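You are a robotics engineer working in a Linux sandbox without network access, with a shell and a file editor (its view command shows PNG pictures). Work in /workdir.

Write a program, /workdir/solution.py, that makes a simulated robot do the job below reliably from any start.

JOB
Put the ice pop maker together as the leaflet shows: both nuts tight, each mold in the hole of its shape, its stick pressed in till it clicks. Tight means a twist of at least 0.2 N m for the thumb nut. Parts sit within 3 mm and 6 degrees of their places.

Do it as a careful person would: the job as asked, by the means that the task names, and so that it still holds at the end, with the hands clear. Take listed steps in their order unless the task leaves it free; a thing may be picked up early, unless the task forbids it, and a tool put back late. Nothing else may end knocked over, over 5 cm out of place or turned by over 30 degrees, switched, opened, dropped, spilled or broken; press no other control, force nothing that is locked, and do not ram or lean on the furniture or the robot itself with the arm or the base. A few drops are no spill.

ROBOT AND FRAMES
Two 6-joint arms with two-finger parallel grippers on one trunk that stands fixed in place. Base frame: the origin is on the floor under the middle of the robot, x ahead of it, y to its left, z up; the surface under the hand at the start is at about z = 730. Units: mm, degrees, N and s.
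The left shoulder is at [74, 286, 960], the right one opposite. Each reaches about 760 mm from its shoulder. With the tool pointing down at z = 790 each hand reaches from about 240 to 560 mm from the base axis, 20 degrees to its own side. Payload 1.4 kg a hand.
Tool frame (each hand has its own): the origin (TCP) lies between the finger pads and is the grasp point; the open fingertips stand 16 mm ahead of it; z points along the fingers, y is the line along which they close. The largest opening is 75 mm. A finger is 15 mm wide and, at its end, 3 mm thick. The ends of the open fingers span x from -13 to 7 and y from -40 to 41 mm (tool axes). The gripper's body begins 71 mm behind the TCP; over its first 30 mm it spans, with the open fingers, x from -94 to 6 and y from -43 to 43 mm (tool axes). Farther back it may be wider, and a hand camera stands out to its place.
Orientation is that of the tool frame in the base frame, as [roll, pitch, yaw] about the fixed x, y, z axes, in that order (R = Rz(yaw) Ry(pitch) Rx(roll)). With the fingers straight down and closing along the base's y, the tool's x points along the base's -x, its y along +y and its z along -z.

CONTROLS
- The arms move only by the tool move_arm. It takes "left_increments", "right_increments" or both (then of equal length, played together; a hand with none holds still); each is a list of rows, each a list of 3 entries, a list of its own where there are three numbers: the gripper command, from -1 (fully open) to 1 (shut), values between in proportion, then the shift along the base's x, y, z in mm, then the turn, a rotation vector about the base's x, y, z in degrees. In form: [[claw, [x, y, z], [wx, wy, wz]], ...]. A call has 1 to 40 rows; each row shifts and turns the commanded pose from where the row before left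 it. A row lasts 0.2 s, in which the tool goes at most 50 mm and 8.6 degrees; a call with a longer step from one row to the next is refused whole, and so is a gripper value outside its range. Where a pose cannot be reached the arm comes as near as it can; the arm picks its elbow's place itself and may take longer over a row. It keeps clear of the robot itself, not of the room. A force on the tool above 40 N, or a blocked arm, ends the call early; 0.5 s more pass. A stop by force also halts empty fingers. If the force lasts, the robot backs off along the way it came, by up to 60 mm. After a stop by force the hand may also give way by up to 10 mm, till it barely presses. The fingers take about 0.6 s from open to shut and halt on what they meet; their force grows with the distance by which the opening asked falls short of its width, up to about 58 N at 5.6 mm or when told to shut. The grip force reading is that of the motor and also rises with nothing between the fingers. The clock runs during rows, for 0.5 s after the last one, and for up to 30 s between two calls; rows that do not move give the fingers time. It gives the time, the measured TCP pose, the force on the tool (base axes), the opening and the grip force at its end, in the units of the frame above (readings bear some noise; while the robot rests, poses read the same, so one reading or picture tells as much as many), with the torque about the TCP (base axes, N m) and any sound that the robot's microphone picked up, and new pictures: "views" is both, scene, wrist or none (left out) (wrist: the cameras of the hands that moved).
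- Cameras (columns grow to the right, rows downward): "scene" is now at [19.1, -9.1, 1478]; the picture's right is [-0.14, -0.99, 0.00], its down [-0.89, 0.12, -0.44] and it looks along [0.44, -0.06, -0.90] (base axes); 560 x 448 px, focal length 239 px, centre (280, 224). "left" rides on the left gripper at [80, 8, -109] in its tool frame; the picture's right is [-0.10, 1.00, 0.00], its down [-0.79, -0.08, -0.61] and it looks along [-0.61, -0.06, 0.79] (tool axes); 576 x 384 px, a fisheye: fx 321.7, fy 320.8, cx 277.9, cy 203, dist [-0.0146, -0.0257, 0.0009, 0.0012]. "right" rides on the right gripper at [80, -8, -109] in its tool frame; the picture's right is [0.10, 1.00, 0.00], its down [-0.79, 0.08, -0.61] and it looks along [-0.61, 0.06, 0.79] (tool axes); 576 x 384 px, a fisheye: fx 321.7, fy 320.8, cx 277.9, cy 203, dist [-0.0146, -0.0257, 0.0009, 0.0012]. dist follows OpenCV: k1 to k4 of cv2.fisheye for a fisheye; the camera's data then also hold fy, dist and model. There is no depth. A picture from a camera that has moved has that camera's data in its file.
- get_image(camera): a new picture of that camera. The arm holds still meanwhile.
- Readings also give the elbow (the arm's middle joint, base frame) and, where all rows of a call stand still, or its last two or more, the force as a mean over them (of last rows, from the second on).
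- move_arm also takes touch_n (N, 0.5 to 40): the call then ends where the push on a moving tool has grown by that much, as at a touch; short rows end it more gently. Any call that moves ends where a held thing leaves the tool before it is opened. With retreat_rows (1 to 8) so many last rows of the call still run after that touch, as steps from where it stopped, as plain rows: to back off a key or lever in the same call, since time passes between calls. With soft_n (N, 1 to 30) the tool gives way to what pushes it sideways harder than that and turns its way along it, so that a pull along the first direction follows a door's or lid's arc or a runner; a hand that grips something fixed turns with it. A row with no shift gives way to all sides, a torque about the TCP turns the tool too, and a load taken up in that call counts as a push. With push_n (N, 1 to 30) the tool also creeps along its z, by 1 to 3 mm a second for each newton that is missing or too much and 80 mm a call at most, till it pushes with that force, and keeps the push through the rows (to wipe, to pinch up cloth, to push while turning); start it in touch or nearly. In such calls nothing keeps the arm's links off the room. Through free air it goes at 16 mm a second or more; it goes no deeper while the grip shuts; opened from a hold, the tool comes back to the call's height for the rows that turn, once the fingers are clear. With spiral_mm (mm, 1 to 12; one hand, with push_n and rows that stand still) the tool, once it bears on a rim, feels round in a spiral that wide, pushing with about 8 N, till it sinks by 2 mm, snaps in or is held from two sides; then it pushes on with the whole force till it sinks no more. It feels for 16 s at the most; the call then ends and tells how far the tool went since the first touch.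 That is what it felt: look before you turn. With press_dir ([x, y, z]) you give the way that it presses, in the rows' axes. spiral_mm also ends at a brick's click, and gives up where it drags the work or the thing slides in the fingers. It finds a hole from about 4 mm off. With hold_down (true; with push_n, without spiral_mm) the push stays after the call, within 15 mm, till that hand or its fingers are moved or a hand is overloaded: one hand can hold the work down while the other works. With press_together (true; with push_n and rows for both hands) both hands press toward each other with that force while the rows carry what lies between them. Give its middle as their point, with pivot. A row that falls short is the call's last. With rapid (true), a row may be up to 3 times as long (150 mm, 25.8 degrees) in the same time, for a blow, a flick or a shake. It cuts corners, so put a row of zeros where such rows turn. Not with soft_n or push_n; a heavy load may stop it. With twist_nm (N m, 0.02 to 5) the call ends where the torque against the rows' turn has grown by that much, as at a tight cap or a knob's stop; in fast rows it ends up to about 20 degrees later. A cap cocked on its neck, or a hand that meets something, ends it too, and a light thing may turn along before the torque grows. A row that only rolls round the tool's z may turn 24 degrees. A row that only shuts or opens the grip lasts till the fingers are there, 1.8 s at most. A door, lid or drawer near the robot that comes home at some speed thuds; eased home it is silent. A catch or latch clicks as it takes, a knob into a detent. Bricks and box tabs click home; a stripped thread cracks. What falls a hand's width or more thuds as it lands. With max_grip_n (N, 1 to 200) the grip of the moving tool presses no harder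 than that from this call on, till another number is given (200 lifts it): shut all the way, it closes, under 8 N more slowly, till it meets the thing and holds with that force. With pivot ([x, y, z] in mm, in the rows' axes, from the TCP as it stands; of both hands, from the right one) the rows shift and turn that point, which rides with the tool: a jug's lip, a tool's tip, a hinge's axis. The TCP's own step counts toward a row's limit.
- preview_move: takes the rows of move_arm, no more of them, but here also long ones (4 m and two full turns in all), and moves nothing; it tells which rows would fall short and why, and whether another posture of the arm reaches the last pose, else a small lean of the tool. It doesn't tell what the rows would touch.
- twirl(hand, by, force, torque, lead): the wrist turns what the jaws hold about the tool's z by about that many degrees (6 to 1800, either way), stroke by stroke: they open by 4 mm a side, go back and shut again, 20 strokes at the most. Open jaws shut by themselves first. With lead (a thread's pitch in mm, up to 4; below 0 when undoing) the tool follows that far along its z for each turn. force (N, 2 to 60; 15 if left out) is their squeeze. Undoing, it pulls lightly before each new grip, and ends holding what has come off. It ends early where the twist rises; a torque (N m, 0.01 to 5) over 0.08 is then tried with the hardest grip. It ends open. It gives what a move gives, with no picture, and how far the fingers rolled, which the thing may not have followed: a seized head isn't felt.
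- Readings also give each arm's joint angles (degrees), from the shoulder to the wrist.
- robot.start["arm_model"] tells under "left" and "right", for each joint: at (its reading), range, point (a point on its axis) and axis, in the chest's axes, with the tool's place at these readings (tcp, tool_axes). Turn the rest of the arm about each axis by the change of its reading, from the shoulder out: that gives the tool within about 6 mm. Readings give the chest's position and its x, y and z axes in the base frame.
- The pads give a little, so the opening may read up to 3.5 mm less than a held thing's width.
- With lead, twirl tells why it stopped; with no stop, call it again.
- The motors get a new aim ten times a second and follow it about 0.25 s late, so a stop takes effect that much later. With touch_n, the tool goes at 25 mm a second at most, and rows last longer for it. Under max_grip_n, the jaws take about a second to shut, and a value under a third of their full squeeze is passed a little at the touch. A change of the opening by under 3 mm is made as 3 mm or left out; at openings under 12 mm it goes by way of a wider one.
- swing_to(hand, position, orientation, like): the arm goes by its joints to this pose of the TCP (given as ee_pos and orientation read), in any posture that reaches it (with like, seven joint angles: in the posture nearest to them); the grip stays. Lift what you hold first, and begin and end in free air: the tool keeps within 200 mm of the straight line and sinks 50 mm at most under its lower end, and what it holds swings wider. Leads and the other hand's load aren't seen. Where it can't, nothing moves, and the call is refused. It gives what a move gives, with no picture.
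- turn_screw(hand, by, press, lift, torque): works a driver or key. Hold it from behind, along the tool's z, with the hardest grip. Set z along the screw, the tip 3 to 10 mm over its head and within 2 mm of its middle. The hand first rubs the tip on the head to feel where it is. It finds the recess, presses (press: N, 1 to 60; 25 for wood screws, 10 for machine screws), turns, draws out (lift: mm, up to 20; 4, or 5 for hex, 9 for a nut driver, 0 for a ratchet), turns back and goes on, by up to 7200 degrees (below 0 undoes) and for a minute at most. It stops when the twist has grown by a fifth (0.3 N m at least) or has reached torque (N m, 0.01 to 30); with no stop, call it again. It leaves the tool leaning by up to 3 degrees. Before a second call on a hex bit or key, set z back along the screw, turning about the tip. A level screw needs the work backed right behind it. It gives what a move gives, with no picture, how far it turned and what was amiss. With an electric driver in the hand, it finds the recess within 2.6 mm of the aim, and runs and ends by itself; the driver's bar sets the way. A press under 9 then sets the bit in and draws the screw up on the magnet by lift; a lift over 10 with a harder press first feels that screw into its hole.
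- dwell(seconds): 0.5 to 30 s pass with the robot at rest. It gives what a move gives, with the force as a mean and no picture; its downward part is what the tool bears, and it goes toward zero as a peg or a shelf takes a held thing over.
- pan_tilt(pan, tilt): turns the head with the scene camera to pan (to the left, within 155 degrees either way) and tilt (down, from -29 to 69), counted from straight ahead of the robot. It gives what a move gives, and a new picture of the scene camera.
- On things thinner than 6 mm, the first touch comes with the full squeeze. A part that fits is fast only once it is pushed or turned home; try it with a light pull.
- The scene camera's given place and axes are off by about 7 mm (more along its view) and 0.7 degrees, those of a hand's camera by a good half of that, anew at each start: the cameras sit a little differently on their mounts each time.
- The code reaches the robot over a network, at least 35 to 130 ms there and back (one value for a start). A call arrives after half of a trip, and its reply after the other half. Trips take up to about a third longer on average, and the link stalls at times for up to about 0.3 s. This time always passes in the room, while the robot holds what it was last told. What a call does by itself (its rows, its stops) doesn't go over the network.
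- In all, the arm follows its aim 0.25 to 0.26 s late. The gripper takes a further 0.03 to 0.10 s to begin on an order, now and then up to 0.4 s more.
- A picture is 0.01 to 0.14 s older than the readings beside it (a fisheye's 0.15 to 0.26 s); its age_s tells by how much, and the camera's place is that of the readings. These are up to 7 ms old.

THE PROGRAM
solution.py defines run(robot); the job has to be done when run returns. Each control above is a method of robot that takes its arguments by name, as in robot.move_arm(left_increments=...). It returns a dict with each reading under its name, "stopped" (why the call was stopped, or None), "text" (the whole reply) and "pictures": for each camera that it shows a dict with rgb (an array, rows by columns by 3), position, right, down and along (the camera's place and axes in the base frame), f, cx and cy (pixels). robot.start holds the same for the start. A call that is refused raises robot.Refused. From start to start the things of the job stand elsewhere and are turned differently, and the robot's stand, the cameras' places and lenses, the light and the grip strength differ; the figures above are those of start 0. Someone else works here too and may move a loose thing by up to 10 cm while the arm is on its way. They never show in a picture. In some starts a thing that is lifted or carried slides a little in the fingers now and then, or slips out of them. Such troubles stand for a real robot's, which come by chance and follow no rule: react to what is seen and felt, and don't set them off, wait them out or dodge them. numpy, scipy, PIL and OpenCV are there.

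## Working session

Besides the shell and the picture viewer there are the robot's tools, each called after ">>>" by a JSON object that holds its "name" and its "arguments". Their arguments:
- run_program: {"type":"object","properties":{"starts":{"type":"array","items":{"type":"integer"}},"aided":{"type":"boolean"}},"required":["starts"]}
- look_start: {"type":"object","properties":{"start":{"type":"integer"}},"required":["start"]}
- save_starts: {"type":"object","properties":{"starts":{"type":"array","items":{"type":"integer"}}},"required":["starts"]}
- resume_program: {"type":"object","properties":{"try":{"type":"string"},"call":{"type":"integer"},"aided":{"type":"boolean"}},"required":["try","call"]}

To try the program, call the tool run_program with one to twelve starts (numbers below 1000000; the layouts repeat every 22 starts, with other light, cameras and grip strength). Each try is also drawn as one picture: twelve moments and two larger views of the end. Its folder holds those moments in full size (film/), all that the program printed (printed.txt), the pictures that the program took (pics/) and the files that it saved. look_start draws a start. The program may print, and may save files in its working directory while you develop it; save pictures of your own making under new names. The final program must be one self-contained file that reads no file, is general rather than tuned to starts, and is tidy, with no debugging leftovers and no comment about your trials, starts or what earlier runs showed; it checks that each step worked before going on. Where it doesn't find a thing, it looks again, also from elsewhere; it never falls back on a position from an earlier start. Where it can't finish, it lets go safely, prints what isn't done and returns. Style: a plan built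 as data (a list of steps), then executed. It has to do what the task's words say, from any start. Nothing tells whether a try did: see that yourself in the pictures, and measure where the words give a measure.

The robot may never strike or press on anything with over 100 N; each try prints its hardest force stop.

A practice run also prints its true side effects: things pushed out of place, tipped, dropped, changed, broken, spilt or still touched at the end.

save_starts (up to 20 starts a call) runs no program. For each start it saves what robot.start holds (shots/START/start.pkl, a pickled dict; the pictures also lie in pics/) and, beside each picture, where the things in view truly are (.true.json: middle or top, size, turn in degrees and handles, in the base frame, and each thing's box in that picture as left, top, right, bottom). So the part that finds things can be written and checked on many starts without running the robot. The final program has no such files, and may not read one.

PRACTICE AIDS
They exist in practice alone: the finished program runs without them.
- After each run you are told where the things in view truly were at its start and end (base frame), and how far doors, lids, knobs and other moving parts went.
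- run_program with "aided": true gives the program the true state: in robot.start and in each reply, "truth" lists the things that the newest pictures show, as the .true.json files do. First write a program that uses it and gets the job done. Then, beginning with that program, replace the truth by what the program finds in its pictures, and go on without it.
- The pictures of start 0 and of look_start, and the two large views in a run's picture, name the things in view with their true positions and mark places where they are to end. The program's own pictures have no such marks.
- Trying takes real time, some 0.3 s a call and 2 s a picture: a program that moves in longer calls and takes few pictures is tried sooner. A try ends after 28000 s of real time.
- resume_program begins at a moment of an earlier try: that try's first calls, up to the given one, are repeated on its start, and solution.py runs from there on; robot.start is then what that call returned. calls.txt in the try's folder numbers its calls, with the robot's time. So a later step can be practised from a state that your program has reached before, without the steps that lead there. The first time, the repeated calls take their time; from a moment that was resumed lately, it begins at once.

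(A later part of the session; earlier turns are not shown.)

```bash
cd /workdir; cat src/i_grasps.py src/j_planner.py
```

```text
# ------------------------------------------------------------------ grasps, and the choice among them

AJAR, STAND_OFF = 9.0, 55.0
BRUSHING = -1.2  # The least room with which things get past each other, for the arms are soft.
STIFFNESS = np.array([1.4, 1.4, 1.4, 0.175, 0.175, 0.175])  # Of the joints, in N m a degree.


def grasp_sites(kind):
    """Where a thing can be pinched: the point, the line of closing, the width there, and a cost."""
    form = kind.split()[0]
    around = [rot(Z, a) @ X for a in range(0, 180, 30)]
    if form in FORMS:
        length, width = FORMS[form][1:3]
        sides = [(axis, length) for axis in around] if form == "round" else [(X, length), (Y, width)]
    if kind == "base":
        return [((end * STUD_X, y, 32), X, 21, abs(y) / 40) for end in (1, -1) for y in (-20, 0, 20)]
    if kind == "rack":
        return [((x + along, -80, 17.5), Y, 22.5, abs(along) / 40) for x in (0, 95) for along in (-20, 0, 20)]
    if kind == "stand":
        return [((0, y, z), X, 12, abs(y) / 30 + (56 - z) / 60) for y in (-17, 0, 17) for z in (56, 36, 12)] + [
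            ((0, 0, z), Y, 56, 0.8 + (58 - z) / 60) for z in (58, 35, 12)]
    if kind == "plate":
        return [((0, 0, z), axis, width, cost + (z - 14) / 4) for z in (14, 16)
                for axis, width, cost in ((Y, 12, 0), (X, 48, 1))]
    if kind == "nut":
        return [((0, 0, z), axis, 25, cost) for z, cost in ((11, 0), (14, 0.6), (7, 1.2)) for axis in around] + [
            ((0, 0, NUT_TOP / 2), Z, NUT_TOP, 1.5)]
    if family(kind) == "mold":
        lip = 88.5 if form == "round" else 87.5  # Fingertips that graze a round collar squeeze the mold out.
        return [((0, 0, z), axis, size - 9.2 * max(1 - z / COLLAR, 0), cost) for axis, size in sides
                for z, cost in ((lip, 0), (lip + 1.5, 0.4), (55, 0.6), (25, 0.8))]
    return ([((0, 0, z), Y, 11, cost) for z, cost in ((82, 0), (91, 0.2), (100, 0.6))] + [((0, 0, 98), X, 21, 1.2)]
            + [((0, 0, z), axis, width, cost + (40 - z) / 40) for z in (2, 10, 24, 40)
               for axis, width, cost in ((Y, 3, 0.4), (X, 10, 0.6))]
            + [((0, 0, CAP + 2), axis, size + 4, 1.0) for axis, size in sides[::3 if form == "round" else 1]])


def backed(poses, distance):
    """Tool poses drawn back along the fingers."""
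    return poses @ pose(at=-distance * Z)


class Grasps:
    """Poses of the tool in a thing's frame, with the width between the fingers and a cost for each."""

    def __init__(self, poses, widths, costs):
        self.poses, self.widths, self.costs = poses, np.asarray(widths, float), np.asarray(costs, float)

    def __getitem__(self, which):
        return Grasps(self.poses[which], self.widths[which], self.costs[which])


@functools.lru_cache(maxsize=None)
def grasps_of(kind):
    poses, widths, costs = [], [], []
    for point, axis, width, cost in grasp_sites(kind):
        for side, lean in itertools.product((1, -1), range(0, 360, 15)):
            along = rot(axis, lean) @ (X if axis[2] else -Z)
            R = np.c_[np.cross(side * axis, along), side * axis, along]
            poses.append(pose(R, point - R @ PAD))
            widths.append(width)
            costs.append(cost)
    every, thing = Grasps(np.array(poses), widths, costs), [(SHAPES[kind], np.eye(4))]
    every = every[hand_room(every.poses, every.widths + 4, thing) > 0.9]
    for distance in (8, 18, 30, 45):
        every = every[hand_room(backed(every.poses, distance), every.widths + AJAR + 5, thing) > 1.5]
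    for astray in (2.5, 4.5):
        rooms = [hand_room(every.poses @ pose(at=astray * way), every.widths + 4, thing)
                 for way in rot(Y, (-90, -45, 0, 45, 90)) @ Z]
        every.costs += 0.6 * (np.min(rooms, 0) < 0.5)
    return every


def sharing(kind, T, width):
    """The room that each grasp of a thing has beside a hand that holds it with its tool at T."""
    every = grasps_of(kind)
    holder = [(shape, T @ local) for shape, local, _ in hand_pieces(width + AJAR)]
    room = hand_room(every.poses, every.widths + AJAR, holder)
    for distance in (20, STAND_OFF):
        i = np.flatnonzero(room > 2)
        if len(i):
            leaving = [(shape, backed(T, distance) @ local) for shape, local, _ in hand_pieces(width + AJAR)]
            room[i] = np.min([room[i], hand_room(backed(every.poses[i], distance), every.widths[i] + AJAR, holder),
                              hand_room(every.poses[i], every.widths[i], leaving)], 0)
    return room


def hardship(space, stages, openings):
    """The cost of each of some ways of the tool, given as its poses at each stage; infinite if it is barred."""
    slack = np.min([space.arm.solve(poses)[1] for poses in stages], 0)
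    room = np.where(slack > 4, ROOMY, BRUSHING)
    for poses in stages:
        i = np.flatnonzero(room > BRUSHING)
        if len(i):
            room[i] = np.minimum(room[i], space.room(poses[i], openings[i]))
    costs = 2 * ramp(slack, 18, 4) ** 2 + 0.3 * ramp(slack, 45, 10) + 4 * ramp(room, 6, 1) ** 2
    return np.where(room > BRUSHING, costs + 6 * ramp(room, 1, BRUSHING), np.inf)


def straining(hand, aims, force):
    """The joint angles to aim at for the fingertips, blocked at some poses, to push with a force."""
    q = joints(hand, aims)[0]
    T, points, axes = links(hand, q)
    return q + np.cross(axes, apply(T, FINGERTIP)[..., None, :] - points) @ force / 1000 / STIFFNESS


def yielding(hand, poses, force):
    """The cost of pushing with a force at each of some poses, by how far the joints give; infinite if too far."""
    strained = straining(hand, poses, force)
    return np.where(joints(hand, links(hand, strained)[0])[1] > 3, norm(strained - joints(hand, poses)[0]) / 15, np.inf)


def best_of(costs, poses, count):
    """The cheapest few of some grasps that are not much alike."""
    costs, chosen = costs.copy(), []
    while len(chosen) < count and np.isfinite(costs.min()):
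        chosen.append(costs.argmin())
        costs[norm((poses - poses[chosen[-1]])[:, :3].reshape(-1, 12) / np.tile((1, 1, 1, 50), 3)) < 0.6] += 0.7
        costs[chosen[-1]] = np.inf
    return chosen
# ------------------------------------------------------------------ planning a part's way

# A hand's hold on a part: the tool's pose in the part's frame, the width between the fingers, its cost, the
# shifts by which the part leaves its place, and the tool's pose and opening before the fingers shut, if askew.
Hold = collections.namedtuple("Hold", "hand T width cost exit askew", defaults=[None, None])
# Where a part goes with a hold: to its "seat", onto a "shelf" to be taken anew, "over" to the other hand,
# or along the table by a "nudge".
Leg = collections.namedtuple("Leg", "cost hold to T next", defaults=[None])
# A part's seat: the thing that has it, the part's poses there, the heights over them at which the part has to
# get past a rim (each with its play), the tool's greatest angle from the upright, the hands that may do it,
# and the force that it takes.
Seat = collections.namedtuple("Seat", "parent poses gates lean hands force", defaults=[HANDS, 0])
REGRASP, HARD, DEAR = 3.0, 8.0, 12.0  # Costs.
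PUSHING = 6.0  # The opening with which the fingertips push.
ASKEW = np.array([2, 4, 2, 22, 8, 22, 8.0])
RESTS = {"stick": (104, 116), "mold": (0, 83, 180), "stand": (0, 90), "nut": (0, 90, 180), "plate": (0,)}


def along(shifts, step):
    """Shifts at most a step apart along a way from zero through the given shifts."""
    corners = np.vstack([np.zeros(3), shifts])
    return np.vstack([np.linspace(a, b, 1 + max(1, math.ceil(norm(b - a) / step)))[1:]
                      for a, b in zip(corners, corners[1:])])


@contextlib.contextmanager
def imagined(bodies, by):
    """Has some things lie shifted for a while."""
    poses = [body.T for body in bodies]
    for body in bodies:
        body.T = shifted(body.T, by)
    try:
        yield
    finally:
        for body, T in zip(bodies, poses):
            body.T = T


def cheapest(*legs):
    return min(filter(None, legs), key=lambda leg: leg.cost, default=None)


class Planner:
    """Finds the holds by which a part gets from where it is to a seat; whim varies the choice."""

    def __init__(self, world, body, whim=0.0, without=()):
        every = grasps_of(body.kind)
        self.every = Grasps(every.poses, every.widths, every.costs + whim * CHANCE.random(len(every.costs)))
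        self.world, self.body, self.whim, self.sharing = world, body, whim, {}
        self.spaces = {hand: Space(world, hand, [body, *without], alone=True) for hand in HANDS}

    def free(self, poses):
        return self.spaces["left"].piece_room(self.body.shape, poses)

    def exits(self):
        """Ways by which the part gets clear of what is around it, with their costs; straight up comes first."""
        T, nut = self.body.T, self.body.kind == "nut"
        heights, up = np.arange(5, 125, 5.0), T[:3, 2] if 0.85 < T[2, 2] < 0.97 and not nut else Z
        room = self.free(shifted(T, heights[:, None] * up))
        socketed = T[:3, 2] @ up > 0.97 and room[0] < (BRUSHING if nut else 2.5)
        if socketed or room.min() > BRUSHING:
            clear = np.flatnonzero((np.minimum.accumulate(room[::-1])[::-1] >= min(room.max(), 12) - 2) & (heights > 20))
            yield (0 if socketed else 2 * ramp(room[1:].min(), 7, 0)), [heights[clear[0] if len(clear) else -1] * up]
        if not socketed:
            yield from self.detours()

    def detours(self):
        """The shortest free ways, on a lattice of shifts, by which the part gets out to various sides and up."""
        across, lifts = np.arange(-154, 155, 7.0), np.array([-7, -3, 1, 5, 8, 11, 14, 18, 24, 31, 38, 45, 52, 59.0])
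        shifts, arm = block(across, across, lifts), self.body.arm
        room, start = self.free(shifted(self.body.T, shifts)), norm(shifts).argmin()
        if arm:
            i = np.flatnonzero(room > min(BRUSHING, room[start]) - 1)
            room[i] = np.minimum(room[i], self.spaces[arm.hand].room(shifted(arm.T, shifts[i])))
        pairs = cKDTree(block(*map(range, map(len, (across, across, lifts))))).query_pairs(1.8, output_type="ndarray")
        pairs = pairs[room[pairs].min(1) > min(BRUSHING, room[start] - 0.3)]
        toil = 1 + 2.5 * ramp(room, 5, -1) + 2.5 * ramp(room, 12, 2) * (room < shifts[:, 2] - 2) + 25 * ramp(room, 0.5, -2)
        lengths = norm(shifts[pairs[:, 0]] - shifts[pairs[:, 1]]) * toil[pairs].mean(1)
        graph = coo_matrix((lengths / 150, pairs.T), (len(shifts),) * 2)
        costs, before = dijkstra(graph, False, start, return_predecessors=True)
        costs[(shifts[:, 2] < lifts[-1]) | (room < 6)] = np.inf
        while costs.min() < 10:
            way = [costs.argmin()]
            while way[-1] != start:
                way.append(before[way[-1]])
            yield costs.min(), list(shifts[way[::-1]])
            costs[norm(shifts - shifts[way[0]]) < 20 + 0.3 * norm(shifts[way[0], :2])] = np.inf

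    def takings(self, hand, grasps, openings, exits):
        """The cost of taking the part with each of some grasps, and the way out that goes with it."""
        space, poses = self.spaces[hand], self.body.T @ grasps.poses
        reaching = hardship(space, [backed(poses, distance) for distance in (0, 15, 32, STAND_OFF)], openings)
        i, costs = np.flatnonzero(np.isfinite(reaching)), np.full((len(exits), len(poses)), np.inf)
        for k, (cost, way) in enumerate(exits if len(i) else ()):
            leaving = hardship(space, [shifted(poses[i], by) for by in along(way, 22)], grasps.widths[i])
            costs[k, i] = cost + np.maximum(reaching[i], leaving) + grasps.costs[i] + 0.4 * (1 + poses[i, 2, 2])
        return costs.min(0), [exits[k][1] for k in costs.argmin(0)]

    def askew(self, index, changes):
        """Grasps that are shifted and turned about the pads, and opened wider, by shares of ASKEW."""
        every, changes = self.every[index], changes * ASKEW
        R = Rotation.from_rotvec(changes[:, 3:6], degrees=True).as_matrix()
        poses = every.poses @ pose(R, PAD + changes[:, :3] - R @ PAD)
        openings = np.minimum(every.widths + 13 + changes[:, 6], FULL_OPEN)
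        return Grasps(poses, every.widths, every.costs + 1 + norm(changes[:, 3:6:2]) / 15), openings

    def squeezes(self, hand, exits):
        """Holds for a cramped place: the fingers come in askew, and turn the part as they shut."""
        space, body = self.spaces[hand], self.body
        itself = [(body.shape, np.eye(4))]
        index = np.repeat(np.flatnonzero(space.arm.solve(body.T @ self.every.poses)[1] > -12), 12)
        changes = CHANCE.uniform(-1, 1, (len(index), 7))
        for kept, scale in ((120, 0.5), (60, 0.4), (40, 0.3), (30, 0.25), (20, 0.2), (20, 0.12), (12, 0.08), (12, 0)):
            if not len(index):
                return []
            grasps, openings = self.askew(index, changes)
            room = np.minimum(space.arm.solve(body.T @ grasps.poses)[1] - 3, 5)
            for distance in (0, 18, STAND_OFF):
                i = np.flatnonzero(room > -12)
                if len(i):
                    poses = backed(grasps.poses[i], distance)
                    room[i] = np.min([room[i], hand_room(poses, openings[i], itself) - 1,
                                      space.room(body.T @ poses, openings[i])], 0)
            best = np.argsort(grasps.costs / 2 - room)
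            best = best[np.sort(np.unique(index[best], return_index=True)[1])][:kept]
            best = np.repeat(best[room[best] > (-12 if scale else BRUSHING)], 16 if scale else 1)
            steps = CHANCE.normal(size=(len(best), 7)) * scale * (np.arange(len(best)) % 16 > 0)[:, None]
            index, changes = index[best], np.clip(changes[best] + steps, -1, 1)
        if not len(index):
            return []
        grasps, openings = self.askew(index, changes)
        costs, ways = self.takings(hand, grasps, openings, exits)
        square = self.every[index]
        return [Hold(hand, square.poses[i], square.widths[i], costs[i], ways[i], (grasps.poses[i], openings[i]))
                for i in best_of(costs, grasps.poses, 6)]

    def seatings(self, hand, grasps, seat):
        """The cost of seating the part with each of some grasps, and the best of the seat's poses for each."""
        poses = (seat.parent.T @ seat.poses)[:, None] @ grasps.poses
        lean = np.arccos((-poses[..., 2, 2]).clip(-1, 1)) / RAD
        costs, which = np.full(lean.shape, np.inf), np.nonzero((lean < seat.lean) & (hand in seat.hands))
        if len(which[0]):
            poses = poses[which]
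            stages = [poses, backed(poses, 20), backed(poses, 45)]
            stages += [shifted(poses, by) for by in along([(seat.gates[0][0] + 15) * Z], 30)]
            openings = grasps.widths[which[1]] + AJAR
            costs[which] = hardship(self.spaces[hand], stages, openings) + (lean[which] / 45) ** 2
            costs[which] += yielding(hand, poses, -seat.force * Z) if seat.force else 0
        return costs.min(0) + grasps.costs, seat.poses[costs.argmin(0)]

    def holds(self, hand, costs, count, exits=None):
        every = self.every
        return [Hold(hand, every.poses[i], every.widths[i], costs[i], exits and exits[i])
                for i in best_of(costs, every.poses, count)]

    def first_holds(self, exits, seat=None):
        """The best holds for taking the part, and the best of those that suit the seat as well."""
        holds, every = [], self.every
        if not exits:
            return holds
        for hand in HANDS:
            costs, ways = self.takings(hand, every, every.widths + AJAR, exits)
            holds += self.holds(hand, costs, 10, ways)
            i = np.flatnonzero(np.isfinite(costs))
            if seat and len(i):
                both = costs[i] + self.seatings(hand, every[i], seat)[0]
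                holds += [Hold(hand, every.poses[k], every.widths[k], costs[k], ways[k])
                          for k in i[best_of(both, every.poses[i], 1)]]
        if min([hold.cost for hold in holds] + [9]) > exits[0][0] + 2.5:
            holds += [hold for hand in HANDS for hold in self.squeezes(hand, exits)]
        return holds

    def crowding(self, hold):
        """The cost of each grasp while another hand has this hold."""
        key = hold.T.tobytes()
        if key not in self.sharing:
            room = sharing(self.body.kind, hold.T, hold.width)
            self.sharing[key] = np.where(room > 3, 3 * ramp(room, 16, 3) ** 2, np.inf)
        return self.sharing[key]

    def meeting(self, giver, taker):
        """A pose of the part in the air at which two hands can both hold it."""
        R, near = Rotation.random(5000, CHANCE).as_matrix(), max(self.world.table[0, 0] + 60, 310)
        spots = CHANCE.uniform((near, -130, 880), (max(near + 90, 470), 130, 1060), (len(R), 3))
        poses = pose(R, spots - R @ self.body.shape.centre)
        slack = np.min([self.world.arms[hold.hand].solve(backed(poses @ hold.T, distance))[1]
                        for hold in (giver, taker) for distance in (0, STAND_OFF)], 0)
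        order = np.argsort(poses[:, 2, 3] / 100 + 3 * ramp(slack, 30, 8) + 99 * (slack < 8))[:60]
        poses = poses[order[slack[order] > 8]]
        for hold, distance in itertools.product((giver, taker), (0, STAND_OFF)):
            if len(poses):
                load = (self.body.shape, invert(hold.T)) if distance == 0 else None
                poses = poses[self.spaces[hold.hand].room(backed(poses @ hold.T, distance), hold.width + 20, load) > 20]
        for T in poses[:12]:
            arms = [self.world.arms[hold.hand] for hold in (giver, taker)]
            space = Space(self.world, taker.hand, self.world.bodies, alone=True)
            space.add_arm(arms[0], T @ giver.T, giver.width + AJAR)
            ends = np.array([backed(T @ taker.T, distance) for distance in (0, STAND_OFF)])
            balls = [arm.balls(arm.solve(T @ hold.T)[0]) for arm, hold in zip(arms, (giver, taker))]
            if space.room(ends, taker.width + AJAR).min() > 2 and cdist(*balls).min() > 2 * ARM_BALL + 25:
                return T
        return None

    @functools.lru_cache(maxsize=4)
    def shelves(self, leans):
        """Poses at which the part can rest free on the table, a board or the rack; without leans, as it is held."""
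        world, shape = self.world, self.body.shape
        rack, board, plate = (world.one(kind) for kind in ("rack", "board", "plate"))
        areas = [(rack.T, (-150, 150), (200, 500), 0), (board.T, (-120, -115), (120, 115), BOARD_TOP),
                 (rack.T, (-120, -110), (120, 110), BOARD_TOP)]
        if shape.radius < 20:
            areas += [(rack.T, (-95, -5), (95, 110), RACK_TOP)]
            areas += [(plate.T, (x - 15, -4), (x + 15, 4), PLATE_TOP) for x in (-70, 70) if plate]
        spots = np.vstack([apply(T, CHANCE.uniform((*low, z), (*high, z), (300, 3))) for T, low, high, z in areas])
        spots = spots[(cdist(spots, apply(rack.T, RACK_HOLES)).min(1) > 16) & (spots[:, 0] > world.table[0, 0] + 40)]
        R = self.body.T[:3, :3]
        if leans:
            R = rot(Y, CHANCE.choice(leans, len(spots))) @ rot(Z, 90 * CHANCE.integers(4, size=len(spots)))
        R = rot(Z, CHANCE.uniform(0, 360, len(spots))) @ R
        poses = pose(R, spots - (R @ shape.centre) * (1, 1, 0) - (R[:, 2] @ shape.corners.T).min(1)[:, None] * Z)
        poses = poses[self.free(shifted(poses, 15 * Z)) > 13.5]
        return poses[(self.free(shifted(poses, 30 * Z)) > 25) & (self.free(shifted(poses, 90 * Z)) > 25)]

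    def shelf(self, *holds, leans=(0,)):
        """A pose at which the part can be put down with one hold and taken up with the next."""
        poses, costs = self.shelves(leans), 0
        for hold in holds:
            if len(poses):
                tools = poses @ hold.T
                stages = [tools, backed(tools, 25), backed(tools, STAND_OFF), shifted(tools, 40 * Z)]
                own = hardship(self.spaces[hold.hand], stages, np.full(len(poses), hold.width + 20))
                poses, costs = poses[np.isfinite(own)], (costs + own)[np.isfinite(own)]
        return poses[costs.argmin()] if len(poses) else None

    def resting_place(self, hold):
        """A pose at which the part can be put down with a hold: upright if it may be, else as it may lie."""
        rests = RESTS[family(self.body.kind)]
        places = (self.shelf(hold, leans=leans) for leans in (rests[:1], rests, ()))
        return next((T for T in places if T is not None), None)

    def chains(self, firsts, seat):
        """Orders of holds that may lead to the seat: cost, holds, and how each passes to the next."""
        every, stands = self.every, family(self.body.kind) in ("mold", "nut")
        floor = Shape("wood", [slab(900, 900, -50, 0)], step=900)
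        seating = {hand: self.seatings(hand, every, seat)[0] for hand in HANDS}
        lasts = [hold for hand in HANDS for hold in self.holds(hand, seating[hand], 8)]
        for first in firsts:
            taker = OTHER[first.hand]
            for last in self.holds(taker, seating[taker] + self.crowding(first), 4):
                yield first.cost + REGRASP + last.cost, (first, last), "over"
            upright = stands and hand_room(first.T[None], first.width + AJAR, [(floor, np.eye(4))])[0] > 1.5
            for last in lasts:
                if upright:
                    yield first.cost + REGRASP - 0.5 + last.cost, (first, last), "shelf"
                if last.hand == first.hand:
                    for middle in self.holds(taker, every.costs + self.crowding(first) + self.crowding(last), 2):
                        yield first.cost + 2 * REGRASP + middle.cost + last.cost, (first, middle, last), "over"

    def held(self):
        arm = self.body.arm
        return Hold(arm.hand, invert(self.body.grip), arm.opening, 0.0, None)

    def way_out(self):
        """The best shifts by which the part, as it is held, gets clear of what is around it; None if there are none."""
        hold, least, best = self.held(), np.inf, None
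        for cost, way in itertools.islice(self.exits(), 10):
            poses = shifted(self.body.T @ hold.T, along(way, 15))
            cost += hardship(self.spaces[hold.hand], poses[:, None], np.array([hold.width]))[0]
            if cost < least:
                least, best = cost, way
            if least < 1:
                break
        return best

    def leg(self, seat):
        """The next leg of the part's way to the seat, from where it lies or with the hold that it is in."""
        if self.body.arm:
            return self.best_leg([self.held()], seat)
        exits = self.exits()
        tried = list(itertools.islice(exits, 1))
        leg = self.best_leg(self.first_holds(tried, seat), seat)
        if not leg or leg.hold.cost > 7:
            firsts = self.first_holds(tried + list(itertools.islice(exits, 10)), seat)
            leg = cheapest(leg, self.best_leg(firsts, seat)) or self.aside(firsts)
        if not leg or leg.hold.cost > 9:
            leg = cheapest(leg, self.nudge())
        return leg

    def least_cost(self):
        """What it costs to take the part at all."""
        exits, costs = self.exits(), [np.inf]
        for count in (1, 10):
            if min(costs) > 6:
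                costs += [hold.cost for hold in self.first_holds(list(itertools.islice(exits, count)))]
        return min(costs)

    def aside(self, firsts):
        """A leg that only takes the part out of a cramped place, to where it lies more in the open."""
        for hold in sorted(firsts, key=lambda hold: hold.cost)[:3]:
            T = self.resting_place(hold)
            if T is not None:
                return Leg(hold.cost + DEAR, hold, "shelf", T)
        return None

    def prospect(self, by):
        """What it would cost to take the part straight up, if it lay shifted by so much."""
        with imagined([self.body], by):
            costs = [self.takings(hand, self.every, self.every.widths + AJAR, [(0, [45 * Z])])[0].min() for hand in HANDS]
            return min(*costs, DEAR) + 6 * ramp(self.free(shifted(self.body.T, along([90 * Z], 15))).min(), 3, -3)

    def pushes(self, by, count=4000):
        """For each hand that can, the best pose from which its fingertips push the part along by so much."""
        body, way = self.body, unit(by)
        points, normals, _ = body.shape.skin(400)
        points, middle = apply(body.T, points), apply(body.T, points.mean(0))
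        aside = abs((points - middle) @ np.cross(Z, way))
        rear = np.flatnonzero((normals @ body.T[:3, :3].T @ way < -0.6) & (points[:, 2] < middle[2] + 4) & (aside < 15))
        if len(rear):
            i, R = CHANCE.choice(rear, count), Rotation.random(count, CHANCE).as_matrix()
            R = np.where(R[:, 2:, 2:] > 0, R * (-1, 1, -1), R)
            poses = pose(R, points[i] - CHANCE.uniform(7, 13, (count, 1)) * way - R @ FINGERTIP)
            for hand, space in self.spaces.items():
                k = np.flatnonzero(np.minimum(space.arm.solve(poses)[1], space.arm.solve(shifted(poses, by))[1]) > 4)
                for stage in (poses, backed(poses, 15), backed(poses, 35)):
                    k = k[hand_room(stage[k], PUSHING, [(body.shape, body.T)]) > 2.5] if len(k) else k
                if len(k):
                    stages = [poses[k], *(shifted(poses[k], step) for step in along([by + 5 * way], 20))]
                    stages += [backed(end, distance) for end in (stages[0], stages[-1]) for distance in (20, STAND_OFF)]
                    costs = hardship(space, stages, np.full(len(k), PUSHING)) + aside[i[k]] / 5
                    if np.isfinite(costs.min()):
                        yield Hold(hand, invert(body.T) @ poses[k[costs.argmin()]], PUSHING, costs.min(), [by + 5 * way])

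    def nudge(self):
        """A leg that pushes a part, which no hand can take, along the table to a better place."""
        goals, edge = [], self.world.table[0, 0] + 10 + self.body.shape.radius
        least = min(BRUSHING, self.free(shifted(self.body.T, 2 * Z)[None])[0] - 0.3)
        for way, length in itertools.product(rot(Z, range(0, 360, 15)) @ X, (25, 50, 80)):
            steps = along([length * way], 8)
            safe = way[0] > -0.01 or self.body.centre[0] + length * way[0] > edge
            if safe and self.free(shifted(self.body.T, steps + 2 * Z)).min() > least:
                goals.append((self.prospect(length * way) + length / 60 + self.whim * CHANCE.random(), length * way))
        legs = (Leg(DEAR - 2 + cost + hold.cost, hold, "nudge", None)
                for cost, by in sorted(goals, key=lambda goal: goal[0]) for hold in self.pushes(by))
        return cheapest(*itertools.islice(legs, 6))

    def best_leg(self, firsts, seat):
        cost, leg = np.inf, None
        for hand in seat.hands:
            own = [hold for hold in firsts if hold.hand == hand]
            if own:
                grasps = Grasps(np.array([hold.T for hold in own]), *zip(*(hold[2:4] for hold in own)))
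                costs, poses = self.seatings(hand, grasps, seat)
                if costs.min() < cost:
                    cost = costs.min()
                    leg = Leg(cost, own[costs.argmin()], "seat", poses[costs.argmin()])
        if not firsts or cost < min(hold.cost for hold in firsts) + REGRASP:
            return leg
        for total, holds, how in sorted(self.chains(firsts, seat), key=lambda chain: chain[0])[:40]:
            if total > cost:
                break
            stations = [(self.meeting if how == "over" else self.shelf)(*pair) for pair in zip(holds, holds[1:])]
            if all(T is not None for T in stations):
                return Leg(total, holds[0], how, stations[0], holds[1])
        return leg
```

```bash
cd /workdir; cat src/h_survey.py; cat dev/dry.py; cat dev/hooks.py dev/xall.py dev/build.py dev/ed.py
```

```text
# ------------------------------------------------------------------ the survey of the table

STANDING = np.array([6, 6, 0.3, 0.05, 0.05, 2])
COUNTS = {"plate": 1, **{kind: 2 for kind in sorted(PARTS, key=lambda kind: family(kind) != "mold")}}


def lattice(low, high, height, step=25):
    return block(np.arange(low[0], high[0], step), np.arange(low[1], high[1], step), (height,))


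class Surveyor(Rig):
    """Finds the things on the table, and finds them again."""

    @contextlib.contextmanager
    def aloft(self, height):
        """Keeps the arms so far over the table, clear of things that are not yet found."""
        self.world.floor = TABLE + height
        try:
            yield
        finally:
            self.world.floor = TABLE

    def find_furniture(self):
        """Forgets all that was seen before, and finds the large things in a picture of the head camera."""
        for hand in HANDS:
            self.park(hand)
        self.forget()
        world, picture = self.world, self.overview()
        finder = Finder(world, [picture])

        def find(kind, around, reach, turns=12):
            T, _, share = finder.level(kind, around, reach, turns)
            if share < 0.4:
                raise Failure(f"the {kind} is not seen")
            spread = STANDING * (1, 1, 10 if kind == "plate" else 1, 1, 1, 1)
            body = world.add(kind, T, spread)
            if kind not in FIXTURES:
                world.fit([picture], [body], current=False)
                world.refit([picture], body, 1.1)
                world.put(body, body.T, spread)
            finder.paint(body)
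            return body.T[:3, 3]

        base = find("base", pose(rot(Z, 90), (450, 0, TABLE)), (220, 300))
        rack = find("rack", pose(at=base + (-50, -300, 0)), 130)
        board = find("board", pose(at=base + (-50, 300, 0)), 130)
        find("plate", pose(at=board + 20 * Z), 130)
        find("leaflet", pose(at=(rack + board) / 2 + 190 * X), 40, 5)
        world.fit([picture], world.bodies)
        world.table = np.array([rack[:2] - (190, 240), board[:2] + (200, 240)])
        return picture

    def free_of_things(self, points):
        for body in self.world.bodies:
            points = points[body.shape.distance(apply(invert(body.T), points), 5) > 4]
        return points

    def box(self, centre=np.zeros(3), reach=1000):
        """The corners of the room over the table within reach of a point."""
        low, high = self.world.table
        return (np.r_[np.maximum(centre[:2] - reach, low - 40), TABLE],
                np.r_[np.minimum(centre[:2] + reach, high + 40), TABLE + 170])

    def survey(self, *_):
        pictures, world = [self.find_furniture()], self.world
        rack, board = world.one("rack").T, world.one("board").T
        left = lattice(board[:2, 3] - (150, 170), board[:2, 3] + (140, 30), TABLE + 60)
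        right = self.free_of_things(lattice(rack[:2, 3] - (205, 140), rack[:2, 3] + (140, 190), TABLE + 25))
        roof = apply(rack, np.repeat(RACK_HOLES, 4, 0) + 20 * Z)
        with self.aloft(125):
            pictures += self.scan("left", left, 4)
            pictures += self.scan("right", np.vstack([right, roof]), 6)
        self.collect(pictures, *self.box())
        unsure = [body for body in world.all("stick") if body.evidence < 200]
        if self.missing() or unsure:
            hidden = sum(in_sight(world, each.tool, right) for each in pictures[1:]) < 2
            pictures += self.scan("right", right[hidden | (CHANCE.random(len(right)) < 0.2)], 4, pictures, 170, 78)
            for body in unsure:
                world.remove(body)
            self.collect(pictures, *self.box())
        for stick in world.all("stick"):
            if stick.T[2, 2] < 0.9 and depth_of(SHAPES["rack"], rack, stick.centre, Z[None])[0] < 99:
                self.study(stick, pictures)
        self.review()

    def study(self, stick, earlier):
        """Looks at a stick under the rack from the sides that are open, and finds it anew."""
        points, pictures = apply(stick.T, np.vstack([stick.shape.skin(120)[0], [-Z] * 30])), list(earlier)
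        for hand in HANDS:
            pictures += self.scan(hand, points, 2, pictures, 150, 85)
        self.world.remove(stick)
        self.collect(pictures, *self.box(stick.centre, 100), [stick])

    def missing(self):
        return [kind for kind, count in COUNTS.items() if len(self.world.all(kind)) < count]

    def adopt(self, kind, T, pictures):
        body = self.world.add(kind, T, np.array([2, 2, 2, 2, 2, 4.0]))
        self.world.fit(pictures, [body], current=False)
        if kind == "nut":
            self.world.refit(pictures, body, 1.05)
            self.world.turn_up(pictures, body)
        return body

    def collect(self, pictures, low, high, former=()):
        """Adds the missing parts that the pictures show within a box, or where such a part was before."""
        world = self.world
        for picture in pictures:
            world.aim(picture)
        finder = Finder(world, pictures)
        holders = [world.one("rack").T @ pose(rot(Z, 90), (x, -80, BOARD_TOP)) for x in (0, 95)]
        for kind in self.missing():
            likely = [T for body in former if body.kind == kind for T in (body.T, body.goal) if T is not None]
            likely += holders * (kind == "stand")
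            while kind in self.missing():
                finder.tune(kind)
                found = [finder.judge(kind, T) for T in likely]
                if kind != "stand" or not any(merit for _, merit in found):
                    found.append(finder.loose(kind, low, high))
                T, merit = max(found, key=lambda each: each[1])
                if not merit:
                    break
                finder.paint(self.adopt(kind, T, pictures))

    def comb(self, centre, reach, most, height):
        """Pictures of a stretch of the table from several sides."""
        points = self.free_of_things(lattice(*self.box(centre, reach), TABLE + 30, min(reach / 6, 40)))
        pictures = []
        with self.aloft(height):
            for hand in HANDS:
                own = points[SIDE[hand] * points[:, 1] < 60]
                if len(own) > 0.3 * len(points):
                    pictures += self.scan(hand, own, most, flattest=60 if height > 100 else 78)
        return pictures

    def find_again(self, body):
        """Looks for a thing around the place where it was, ever more widely."""
        world = self.world
        riders = world.built() if body.kind == "base" else []
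        if body.home or riders:
            world.shake(6)
        pictures = [self.overview()] + self.comb(body.centre, 120, 3, 125)
        world.fit(pictures, [body], current=False)
        if body.kind == "nut" and not body.home:
            world.refit(pictures, body, 1.05)
        if body.support > 0.55 and body.evidence > 40:
            body.doubted = False
        elif body.kind in COUNTS:
            world.remove(body)
            self.collect(pictures, *self.box(body.centre, 260), [body])
        else:
            T, _, share = Finder(world, pictures, [body]).level(body.kind, body.T, 130, 40)
            if share < 0.4:
                raise Failure(f"the {body.kind} is not seen")
            for other in riders:
                other.T = T @ invert(body.T) @ other.T
            body.T, body.doubted = T, False
            world.loosen([body] + riders, STANDING)
            world.fit(pictures, [body] + riders, current=False)

    def review(self):
        """Finds again whatever is in doubt, and searches the whole table for what is missing."""
        for _ in range(8):
            doubted = [body for body in self.world.bodies if body.doubted and not body.arm]
            if doubted:
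                self.find_again(max(doubted, key=lambda body: body.shape.radius))
        pictures = []
        for height in (125, 50):
            if self.missing():
                pictures += [self.overview()] + self.comb(np.zeros(3), 1000, 5, height)
                self.collect(pictures, *self.box())

    def expect_no_surprise(self):
        for body in self.world.bodies:
            if body.doubted:
                raise Failure(f"the {body.kind} is not where it was")
# dry.py N...: the whole plan on a surveyed world with a kinematic robot and no pictures
from vw import *
import vw,io,contextlib
from vw import _hold,_tilt
class Fake:
    class Refused(Exception): pass
    def __init__(s,w):
        s.w=w;s.T={h:w.arms[h].reading for h in HANDS};s.op={h:75. for h in HANDS};s.n=0;s.t=0;s.width={h:0 for h in HANDS};s.start=s.reply()
    def reply(s,**k):
        o=dict(stopped=None,time=s.t,**k)
        for h in HANDS:
            o[h+'_ee_pos']=s.T[h][:3,3].tolist();o[h+'_orientation']=Rotation.from_matrix(s.T[h][:3,:3]).as_euler('xyz',degrees=True).tolist();o[h+'_gripper_width']=s.op[h];o[h+'_torque']=[0,0,.4];o[h+'_wrist_force']=[0,0,0]
        return o
    def move_arm(s,**k):
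        s.n+=1;s.t+=.6
        for h in [h for h in HANDS if h+'_increments' in k]:
            for c,d,w in k[h+'_increments']:
                m=3 if k.get('rapid') else 1
                if norm(d)>50*m or norm(w)>8.6*m: raise s.Refused('long row')
                T=pose(turn(w)@s.T[h][:3,:3],s.T[h][:3,3]+d);s.t+=.2;s.op[h]=max((1-c)*37.5,s.width[h] if c>.99 else 0)
                if joints(h,T)[1]<-8: print('   OUT OF REACH',joints(h,T)[0].round());return s.reply(**{'out of reach':1})
                s.T[h]=T
        return s.reply()
vw.FRICTION[:]=0
class Dry(Job):
    def __init__(s,w):
        s.robot=Fake(w);s.reply=s.robot.start;s.world=w;s.arms=w.arms;s.aims={h:a.reading for h,a in w.arms.items()};s.openings={h:75 for h in HANDS};s.looks={h:9 for h in HANDS};s.trips={h:9 for h in HANDS};s.notes=[]
    def look(s,hand,wary=False): return []
    def confirm(s,body,hand): pass
    def review(s):
        for b in s.world.bodies: b.doubted=False
    def nudge(s,b,h): s.notes.append(f'N{h.hand[0]}c{h.cost:.1f}');super().nudge(b,h)
    def survey(s,*_): pass
    def scan(s,*a,**k): return []
    def pinch(s,b,h):
        s.robot.width[h.hand]=h.width;s.notes.append(f'{h.hand[0]}w{h.width:.0f}t{_tilt(b.T@h.T)}c{h.cost:.1f}{"A" if h.askew else ""}');super().pinch(b,h)
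    def put_down(s,b,T): s.notes.append('shelf');super().put_down(b,T);b.T=T
    def hand_over(s,b,l): s.notes.append('over');super().hand_over(b,l)
    def set_in(s,b,seat,T):
        hand=b.arm.hand;s.notes.append(f'>{seat.parent.kind[:4]} t{_tilt(seat.parent.T@T@invert(b.grip))}');s.insert(b,seat,T);s.slide(hand,seat.parent.T@T@invert(b.grip));s.let_go(hand);b.T=seat.parent.T@T
    def drive(s,b,hand,way,depth,forces):
        if not b.arm: b.clicked=True
        else: s.slide(hand,shifted(s.arms[hand].T,-min(depth,misfit(b,seat_of(s.world,b.kind,min(s.world.all('flat mold'),key=lambda m:norm(m.centre-b.centre)).home))[1])*Z))
        return 20
    def pressing(s,*a):
        r=super().pressing(*a);s.notes.append(f'P{r[0][0]}t{_tilt(a[0].T@r[1])}');return r
    def screw_down(s,nut,seat,hand):
        s.notes.append(f'sweep{len(sweep(s.world,hand,seat.parent))}');s.let_go(hand);nut.T=seat.parent.T@pose(at=NUT_ENDS*Z)
    def attempt(s,step,count):
        s.notes=[];t=time.time();buf=io.StringIO()
        with contextlib.redirect_stdout(buf): r=vw._attempt(s,step,count)
        bad=[l for l in buf.getvalue().split('\n') if l and not l.startswith('  [')]
        line=f'{describe(step)}: {" ".join(s.notes)}'+(f' ({time.time()-t:.0f}s)' if time.time()-t>15 else '')
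        costs=[float(x.split("c")[1].strip("A")) for x in s.notes if x[1]=='w' and 'c' in x]
        if VERBOSE or bad or max(costs+[0])>6: print(' ',line,'|',[b.split(': ')[-1][:60] for b in bad][:2] or '',flush=True)
        if not r and os.environ.get('DUMP'): dump(s.world,f'/tmp/fail{s.name}_{describe(step).replace(" ","_")}.pkl')
        return r
import vw as _v
VERBOSE=os.environ.get('V');_v.ATTEMPTS=int(os.environ.get('A',3))
if __name__=='__main__':
  for n in sys.argv[1:]:
    w=load(f'worlds/{n}.pkl');job=Dry(w);job.name=n;job.done=[];t=time.time();print('layout',n,flush=True)
    left=job.execute(PLAN);print('  LEFT',[describe(s) for s in left][:6],f'cpu {time.time()-t:.0f} sim {job.robot.t:.0f}',flush=True)
# ---- development hooks (not part of the final program)
import pickle as _pickle, time as _time, io as _io, os as _os, traceback as _tb
np.set_printoptions(precision=2,suppress=True,linewidth=170)
_NAMED={**{'S:'+k:v for k,v in SHAPES.items()}}
class _P(_pickle.Pickler):
    def persistent_id(s,o):
        if isinstance(o,type) and globals().get(o.__name__) is o and o.__module__==World.__module__: return 'C:'+o.__name__
        if isinstance(o,Shape): return [k for k,v in _NAMED.items() if v is o][0]
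        if isinstance(o,_Robot): return 'R'
    def reducer_override(s,o):
        t=type(o)
        if globals().get(t.__name__) is t and t.__module__==World.__module__ and not isinstance(o,(Shape,tuple)):
            return object.__new__,(t,),o.__dict__
        return NotImplemented
class _U(_pickle.Unpickler):
    def persistent_load(s,k): return None if k=='R' else globals()[k[2:]] if k[0]=='C' else _NAMED[k]
def _dump(o,f):
    d=o.__dict__.get('done') if isinstance(o,Job) else None
    if d: o.done=[PLAN.index(x) for x in d]
    _P(open(f,'wb')).dump(o)
    if d: o.done=d
def _load(f):
    o=_U(open(f,'rb')).load()
    if isinstance(o,Job): o.done=[PLAN[i] for i in o.done]
    for w in (o,getattr(o,'world',0),o[0] if isinstance(o,tuple) else 0):
        for b in getattr(w,'bodies',()): b.__dict__.setdefault('clicked',False);b.__dict__.setdefault('goal',None)
    return o
class _Robot:
    def __init__(s,r,n=0):
        s.r=r;s.start=r.start;s.Refused=r.Refused;s.n=n;s.f=open('log.pkl','wb');s.put('start',{},r.start);s.t=0
    def put(s,name,k,o):
        o=dict(o);o['pictures']={c:dict(p,rgb=cv2.imencode('.png',p['rgb'])[1]) for c,p in (o.get('pictures') or {}).items()}
        _pickle.dump((s.n,name,k,o),s.f);s.f.flush()
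    def __getattr__(s,name):
        def f(**k):
            o=getattr(s.r,name)(**k);s.n+=1;s.put(name,k,o);s.t=o.get('time',s.t)
            if o.get('stopped'): print(f'  [{s.n}] stopped:',o['stopped'])
            if o.get('heard'): print(f'  [{s.n}] heard:',o['heard'],[o.get(h+'_wrist_force') for h in HANDS if h+'_increments' in k])
            for key in o:
                if 'out of reach' in key: print(f'  [{s.n}]',key,o[key])
            return o
        return f
def brief(b): return f'{b.kind} {b.centre.round(1)} z{b.T[:3,2].round(2)} x{b.T[:3,0].round(2)} sup {b.support:.2f}/{b.evidence:.0f}'
def overlay(w,c,sc=1.5,crop=None):
    im=cv2.resize(c.rgb[...,::-1].clip(0,255).astype(np.uint8),None,fx=sc,fy=sc,interpolation=cv2.INTER_CUBIC)
    for b in w.bodies:
        e=Edges(c,b.shape,b.T,[(o.shape,o.T) for o in w.bodies if o is not b])
        for u,k in zip((c.pixels(apply(b.T,b.shape.points[e.index]))+.5)*sc-.5,e.by_colour): cv2.circle(im,tuple((u*16).astype(int).tolist()),14,(255,0,255) if k else (0,0,0),-1,cv2.LINE_AA,4)
    if crop is not None: im=im[int(crop[1]*sc):int(crop[3]*sc),int(crop[0]*sc):int(crop[2]*sc)]
    return im[::-1,::-1].copy() if c.name!='scene' else im
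_look=Rig.look
def _look2(self,hand,wary=False):
    _os.makedirs('w',exist_ok=True)
    pic=self.snap(hand);_dump((self.world,{}),f'w/{self.robot.n}_before.pkl')
    self.snap=lambda h:pic
    try: r=_look(self,hand,wary)
    finally: del self.snap
    _dump(self.world,f'w/{self.robot.n}.pkl')
    low=[f'{b.kind} {b.support:.2f}/{b.evidence:.0f}{"?" if b.doubted else ""}' for b in self.world.bodies if b.doubted or b.support<.35 and b.evidence>(25 if b.kind in PARTS else 150)]
    if low: print(f'  [{self.robot.n}] low',low)
    return r
Rig.look=_look2
def _tilt(T): return round(math.degrees(math.acos(np.clip(-T[2,2],-1,1))))
def _trace(cls,name,before=None,after=None):
    f=getattr(cls,name)
    def g(s,*a,**k):
        if before: print(f'  [{s.robot.n}] {name}',before(s,*a,**k))
        r=f(s,*a,**k)
        if after: print(f'  [{s.robot.n}] {name} ->',after(s,r,*a,**k))
        return r
    setattr(cls,name,g)
def _hold(b,h): return f'{b.kind} at {b.centre.round()} {h.hand} w{h.width:.0f} z{apply(h.T,PAD)[2]:.0f} t{_tilt(b.T@h.T)} c{h.cost:.1f}{" askew" if h.askew else ""} exit {h.exit and np.round(h.exit[-1])}'
_trace(Job,'pinch',lambda s,b,h:_hold(b,h),lambda s,r,b,h:f'opening {s.arms[h.hand].opening}')
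_trace(Job,'take',None,lambda s,r,b,h:f'sup {b.support:.2f}/{b.evidence:.0f} off plan {np.concatenate(gap(invert(h.T),b.grip)).round(1)}')
_trace(Job,'hand_over',lambda s,b,l:apply(l.T,b.shape.centre).round(),lambda s,r,b,l:f'sup {b.support:.2f}/{b.evidence:.0f} off plan {np.concatenate(gap(invert(l.next.T),b.grip)).round(1)}')
_trace(Job,'put_down',lambda s,b,T:f'{b.kind} {T[:3,3].round()} {T[:3,2].round(1)}',lambda s,r,b,T:brief(b))
_trace(Job,'insert',lambda s,b,seat,T:f't{_tilt(seat.parent.T@T@invert(b.grip))}',lambda s,r,b,seat,T:np.round(misfit(b,seat),1))
_trace(Job,'set_in',None,lambda s,r,b,seat,T:f'{np.round(misfit(b,seat),1)} sup {b.support:.2f}/{b.evidence:.0f}')
_trace(Job,'feel_for',None,lambda s,r,b,z:f'{b.centre[2]-z:.1f} {s.reply[b.arm.hand+"_wrist_force"]}')
_trace(Job,'drive',None,lambda s,r,b,h,w,d,f:f'{b.kind} depth {d:.0f} force {r} clicked {b.clicked}')
_trace(Job,'nudge',lambda s,b,h:_hold(b,h))
_trace(Job,'lay_aside',lambda s,b:brief(b))
_trace(Job,'find_again',lambda s,b:brief(b))
_trace(Job,'adopt',None,lambda s,r,*a:brief(r)+(f' bore {r.bore:.1f}' if r.kind=='nut' else ''))
_trace(Job,'drag',lambda s,b,k,by,*a:by,lambda s,r,b,*a:brief(b))
_trace(Job,'pressing',None,lambda s,r,b,si,f:f'{r[0]} t{_tilt(b.T@r[1])} w{r[2]}')
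_trace(Job,'press_home',None,lambda s,r,b,seat:f'{np.round(misfit(b,seat),1)}')
_trace(Job,'tighten',lambda s,h,st,p:f'sweep {len(p)}',lambda s,r,*a:r)
_attempt=Job.attempt
def _attempt2(s,step,count):
    checkpoint(s,f'{describe(step)} #{count}');r=_attempt(s,step,count)
    if not r: s.fails=s.__dict__.get('fails',0)+1
    if s.__dict__.get('fails',0)>MAXFAILS: raise RuntimeError('too many failures')
    return r
Job.attempt=_attempt2
MAXFAILS=14
def carry_on(job,stop=99):
    left=job.execute([s for s in PLAN if s.stage<=stop])
    if left: job.finish()
    checkpoint(job,'end');say('left',[describe(s) for s in left][:3],'fails',job.__dict__.get('fails',0),'t',job.robot.t)
def checkpoint(job,tag=''):
    _os.makedirs('w',exist_ok=True);_dump(job,f'w/job{job.robot.n}.pkl');print(f'== [{job.robot.n}] t={job.robot.t} cpu={_time.process_time():.0f} {tag}')
def resumed(robot,folder,n):
    job=_load(f'/workdir/runs/{folder}/w/job{n}.pkl');job.robot=_Robot(robot,n);return job
def rep(job,h,tag=''):
    o=job.reply;a=job.arms[h];s,r=gap(a.reading,job.aims[h])
    print(f'[{job.robot.n}]',tag,h,'T',a.T[:3,3],'lag',s,r,'F',o[h+'_wrist_force'],o[h+'_torque'],'w',o[h+'_gripper_width'],o[h+'_grip_force'])
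import sys as _sys
def quiet():
    _sys.stdout=open('out.txt','w',buffering=1)
def say(*a): print(*a);print(*a,file=_sys.__stdout__ if False else _OUT)
_OUT=_sys.stdout
def guarded(f):
    def run(robot):
        global _OUT
        _OUT=_sys.stdout;quiet()
        try: f(robot)
        except Exception: print(_tb.format_exc());say(_tb.format_exc()[-200:])
        finally: _sys.stdout=_OUT
    return run
def _loud(name):
    f=getattr(Job,name)
    def g(s,*a,**k):
        try: return f(s,*a,**k)
        except Failure: raise
        except Exception: print(_tb.format_exc());raise
    setattr(Job,name,g)
for _n in 'survey draw_near stand_up place screw plug put_back inspect withdraw lay_aside review'.split(): _loud(_n)
_wo=Planner.way_out
def _wo2(s):
    r=_wo(s);print('  [0] way_out',r and (len(r),np.round(r[-1])));return r
Planner.way_out=_wo2
_trace(Job,'study',lambda s,b,p:brief(b))
@guarded
def run(robot):
    carry_on(Job(_Robot(robot)))
import glob,sys
src='\n\n'.join(open(f).read() for f in sorted(glob.glob('/workdir/src/*.py')))
if len(sys.argv)>1: src+='\n\n'+open('/workdir/dev/hooks.py').read()+'\n\n'+open(sys.argv[1]).read()
open('/workdir/solution.py','w').write(src)
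def sub(p,a,b,n=1):
    p='/workdir/src/'+p+'.py' if '/' not in p else p
    s=open(p).read();assert s.count(a)>=1,(p,a);open(p,'w').write(s.replace(a,b) if n==0 else s.replace(a,b,n))
def cut(p,a,b,new):
    p='/workdir/src/'+p+'.py' if '/' not in p else p
    s=open(p).read();i=s.index(a);j=s.index(b,i) if b else len(s);open(p,'w').write(s[:i]+new+s[j:])
```

```bash
cd /workdir; grep -n -E "flat stick" runs/040_start62/out.txt | head -12; n=$(grep -n "plug far flat stick #0" runs/040_start62/out.txt | cut -d: -f1); sed -n "${n},+28p" runs/040_start62/out.txt | cut -c1-170; grep -h -E "drive -> flat stick|set_in ->" runs/04*/out.txt runs/038*/out.txt | grep -A1 "drive -> flat" | grep set_in | awk '{print $4,$5,$6,$7}' | tr '\n' ';' | cut -c1-1500
```

```text
17:  [26] adopt -> flat stick [ 389.6 -306.1  800.1] z[-0.01  0.    1.  ] x[ 0.  1. -0.] sup 0.83/364
18:  [26] adopt -> flat stick [ 464.6 -231.4  799.8] z[-0.01  0.01  1.  ] x[ 0.    1.   -0.01] sup 0.85/323
143:== [636] t=1276.2 cpu=130 plug far flat stick #0
144:  [636] pinch flat stick at [ 465. -231.  800.] right w21 z98 t45 c1.4 exit [ 0.  0. 70.]
149:  [672] drive -> flat stick depth 33 force 16 clicked False
151:  [685] drive -> flat stick depth 33 force 16 clicked False
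155:  [707] drive -> flat stick depth 37 force 16 clicked False
156:plug far flat stick, attempt 1: the flat stick does not click
157:== [710] t=1410.0 cpu=151 plug far flat stick #1
160:  [736] drive -> flat stick depth 25 force 30 clicked False
161:plug far flat stick, attempt 2: the flat stick does not click
191:== [853] t=1676.5 cpu=184 plug near flat stick #0
== [636] t=1276.2 cpu=130 plug far flat stick #0
  [636] pinch flat stick at [ 465. -231.  800.] right w21 z98 t45 c1.4 exit [ 0.  0. 70.]
  [643] pinch -> opening 21.1
  [648] take -> sup 0.81/120 off plan [-0.3  0.5  0.8 -0.4 -0.3 -0.3]
  [648] insert t45
  [671] stopped: stopped in row 5 (right hand): the arm was blocked; the commanded pose is now the measured one
  [672] drive -> flat stick depth 33 force 16 clicked False
  [684] stopped: stopped in row 5 (right hand): the arm was blocked; the commanded pose is now the measured one
  [685] drive -> flat stick depth 33 force 16 clicked False
  [685] insert -> [ 0.7 22.9  0.5]
  [689] set_in -> [ 1.1 23.2  2. ] sup 0.83/93
  [689] pressing -> left t17 w27.0
  [707] drive -> flat stick depth 37 force 16 clicked False
plug far flat stick, attempt 1: the flat stick does not click
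== [710] t=1410.0 cpu=151 plug far flat stick #1
  [710] pressing -> left t14 w27.0
  [735] stopped: stopped in row 5 (left hand): the arm was blocked (hand on something outside); the commanded pose is now the measured one
  [736] drive -> flat stick depth 25 force 30 clicked False
plug far flat stick, attempt 2: the flat stick does not click
== [739] t=1449.8 cpu=152 plug near round stick #0
  [739] pinch round stick at [ 246. -224.  763.] right w3 z10 t2 c1.4 exit [ 0.  0. 25.]
  [748] pinch -> opening 1.9
  [0] way_out (1, array([ 0.,  0., 25.]))
  [751] take -> sup 0.83/109 off plan [-0.3  0.3  0.1 -0.  -0.7  0.4]
  [751] hand_over [ 399.  -17. 1003.]
  [753] pinch round stick at [ 398.  -15. 1003.] left w11 z82 t84 c0.3 exit None
  [762] pinch -> opening 11.2
  [766] hand_over -> sup 0.85/67 off plan [ 0.5 -0.4 -0.6  0.2 -0.5  0. ]
  [766] insert t15
[1.4 4.6 1.3] sup;[1.7 3. 0.6] sup;[0.6 0.3 1. ];[0.6 0.3 0.8] sup;[0.3 1.4 0.7] sup;[0.5 0.9 0.7] sup;[ 0.3 -0.2 0.7];[0.5 0.2 1.1] sup;[0.4 0.6 0.7] sup;[1.5 0.9 0.2] sup;[0.6 1.9 1. ];[0.2 0.4 0.7] sup;[2.1 3.6 1.3] sup;[0.9 0.2 0.2] sup;[0.3 0.4 0.3] sup;[0.5 0.5 0.5] sup;[2.5 5.9 1.6] sup;[0.7 2.5 0.3] sup;[ 1.7 -0.3 0.2];[0.7 0.4 0.8] sup;[1.2 1.8 0.4] sup;[ 1.1 23.2 2.;[1.1 2.6 0.9] sup;[0.4 1. 0.6] sup;[ 0.6 -0.1 0.1];[1. 0.1 0.7] sup;[0.6 0.4 0.7] sup;[2.2 5.2 0.5] sup;[1.8 3.2 0.5] sup;[0.8 1.3 0.4] sup;[1.4 2.9 2.3] sup;[0.2 2.3 0.9] sup;[0.7 1.7 0.9] sup;[2.1 4.3 2.6] sup;[0.7 0.8 0.3] sup;[1.2 1.6 1.3] sup;[0.6 0.6 0.7] sup;[0.3 0.1 1.3] sup;[0.8 1.1 0.9] sup;[ 1.3 17.6 1.1];[0.8 1.9 0.7] sup;[1.2 1.6 1.4] sup;[0.4 1.7 0.5] sup;[1.5 1.3 1.8] sup;[0.6 1.1 0.6] sup;
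```

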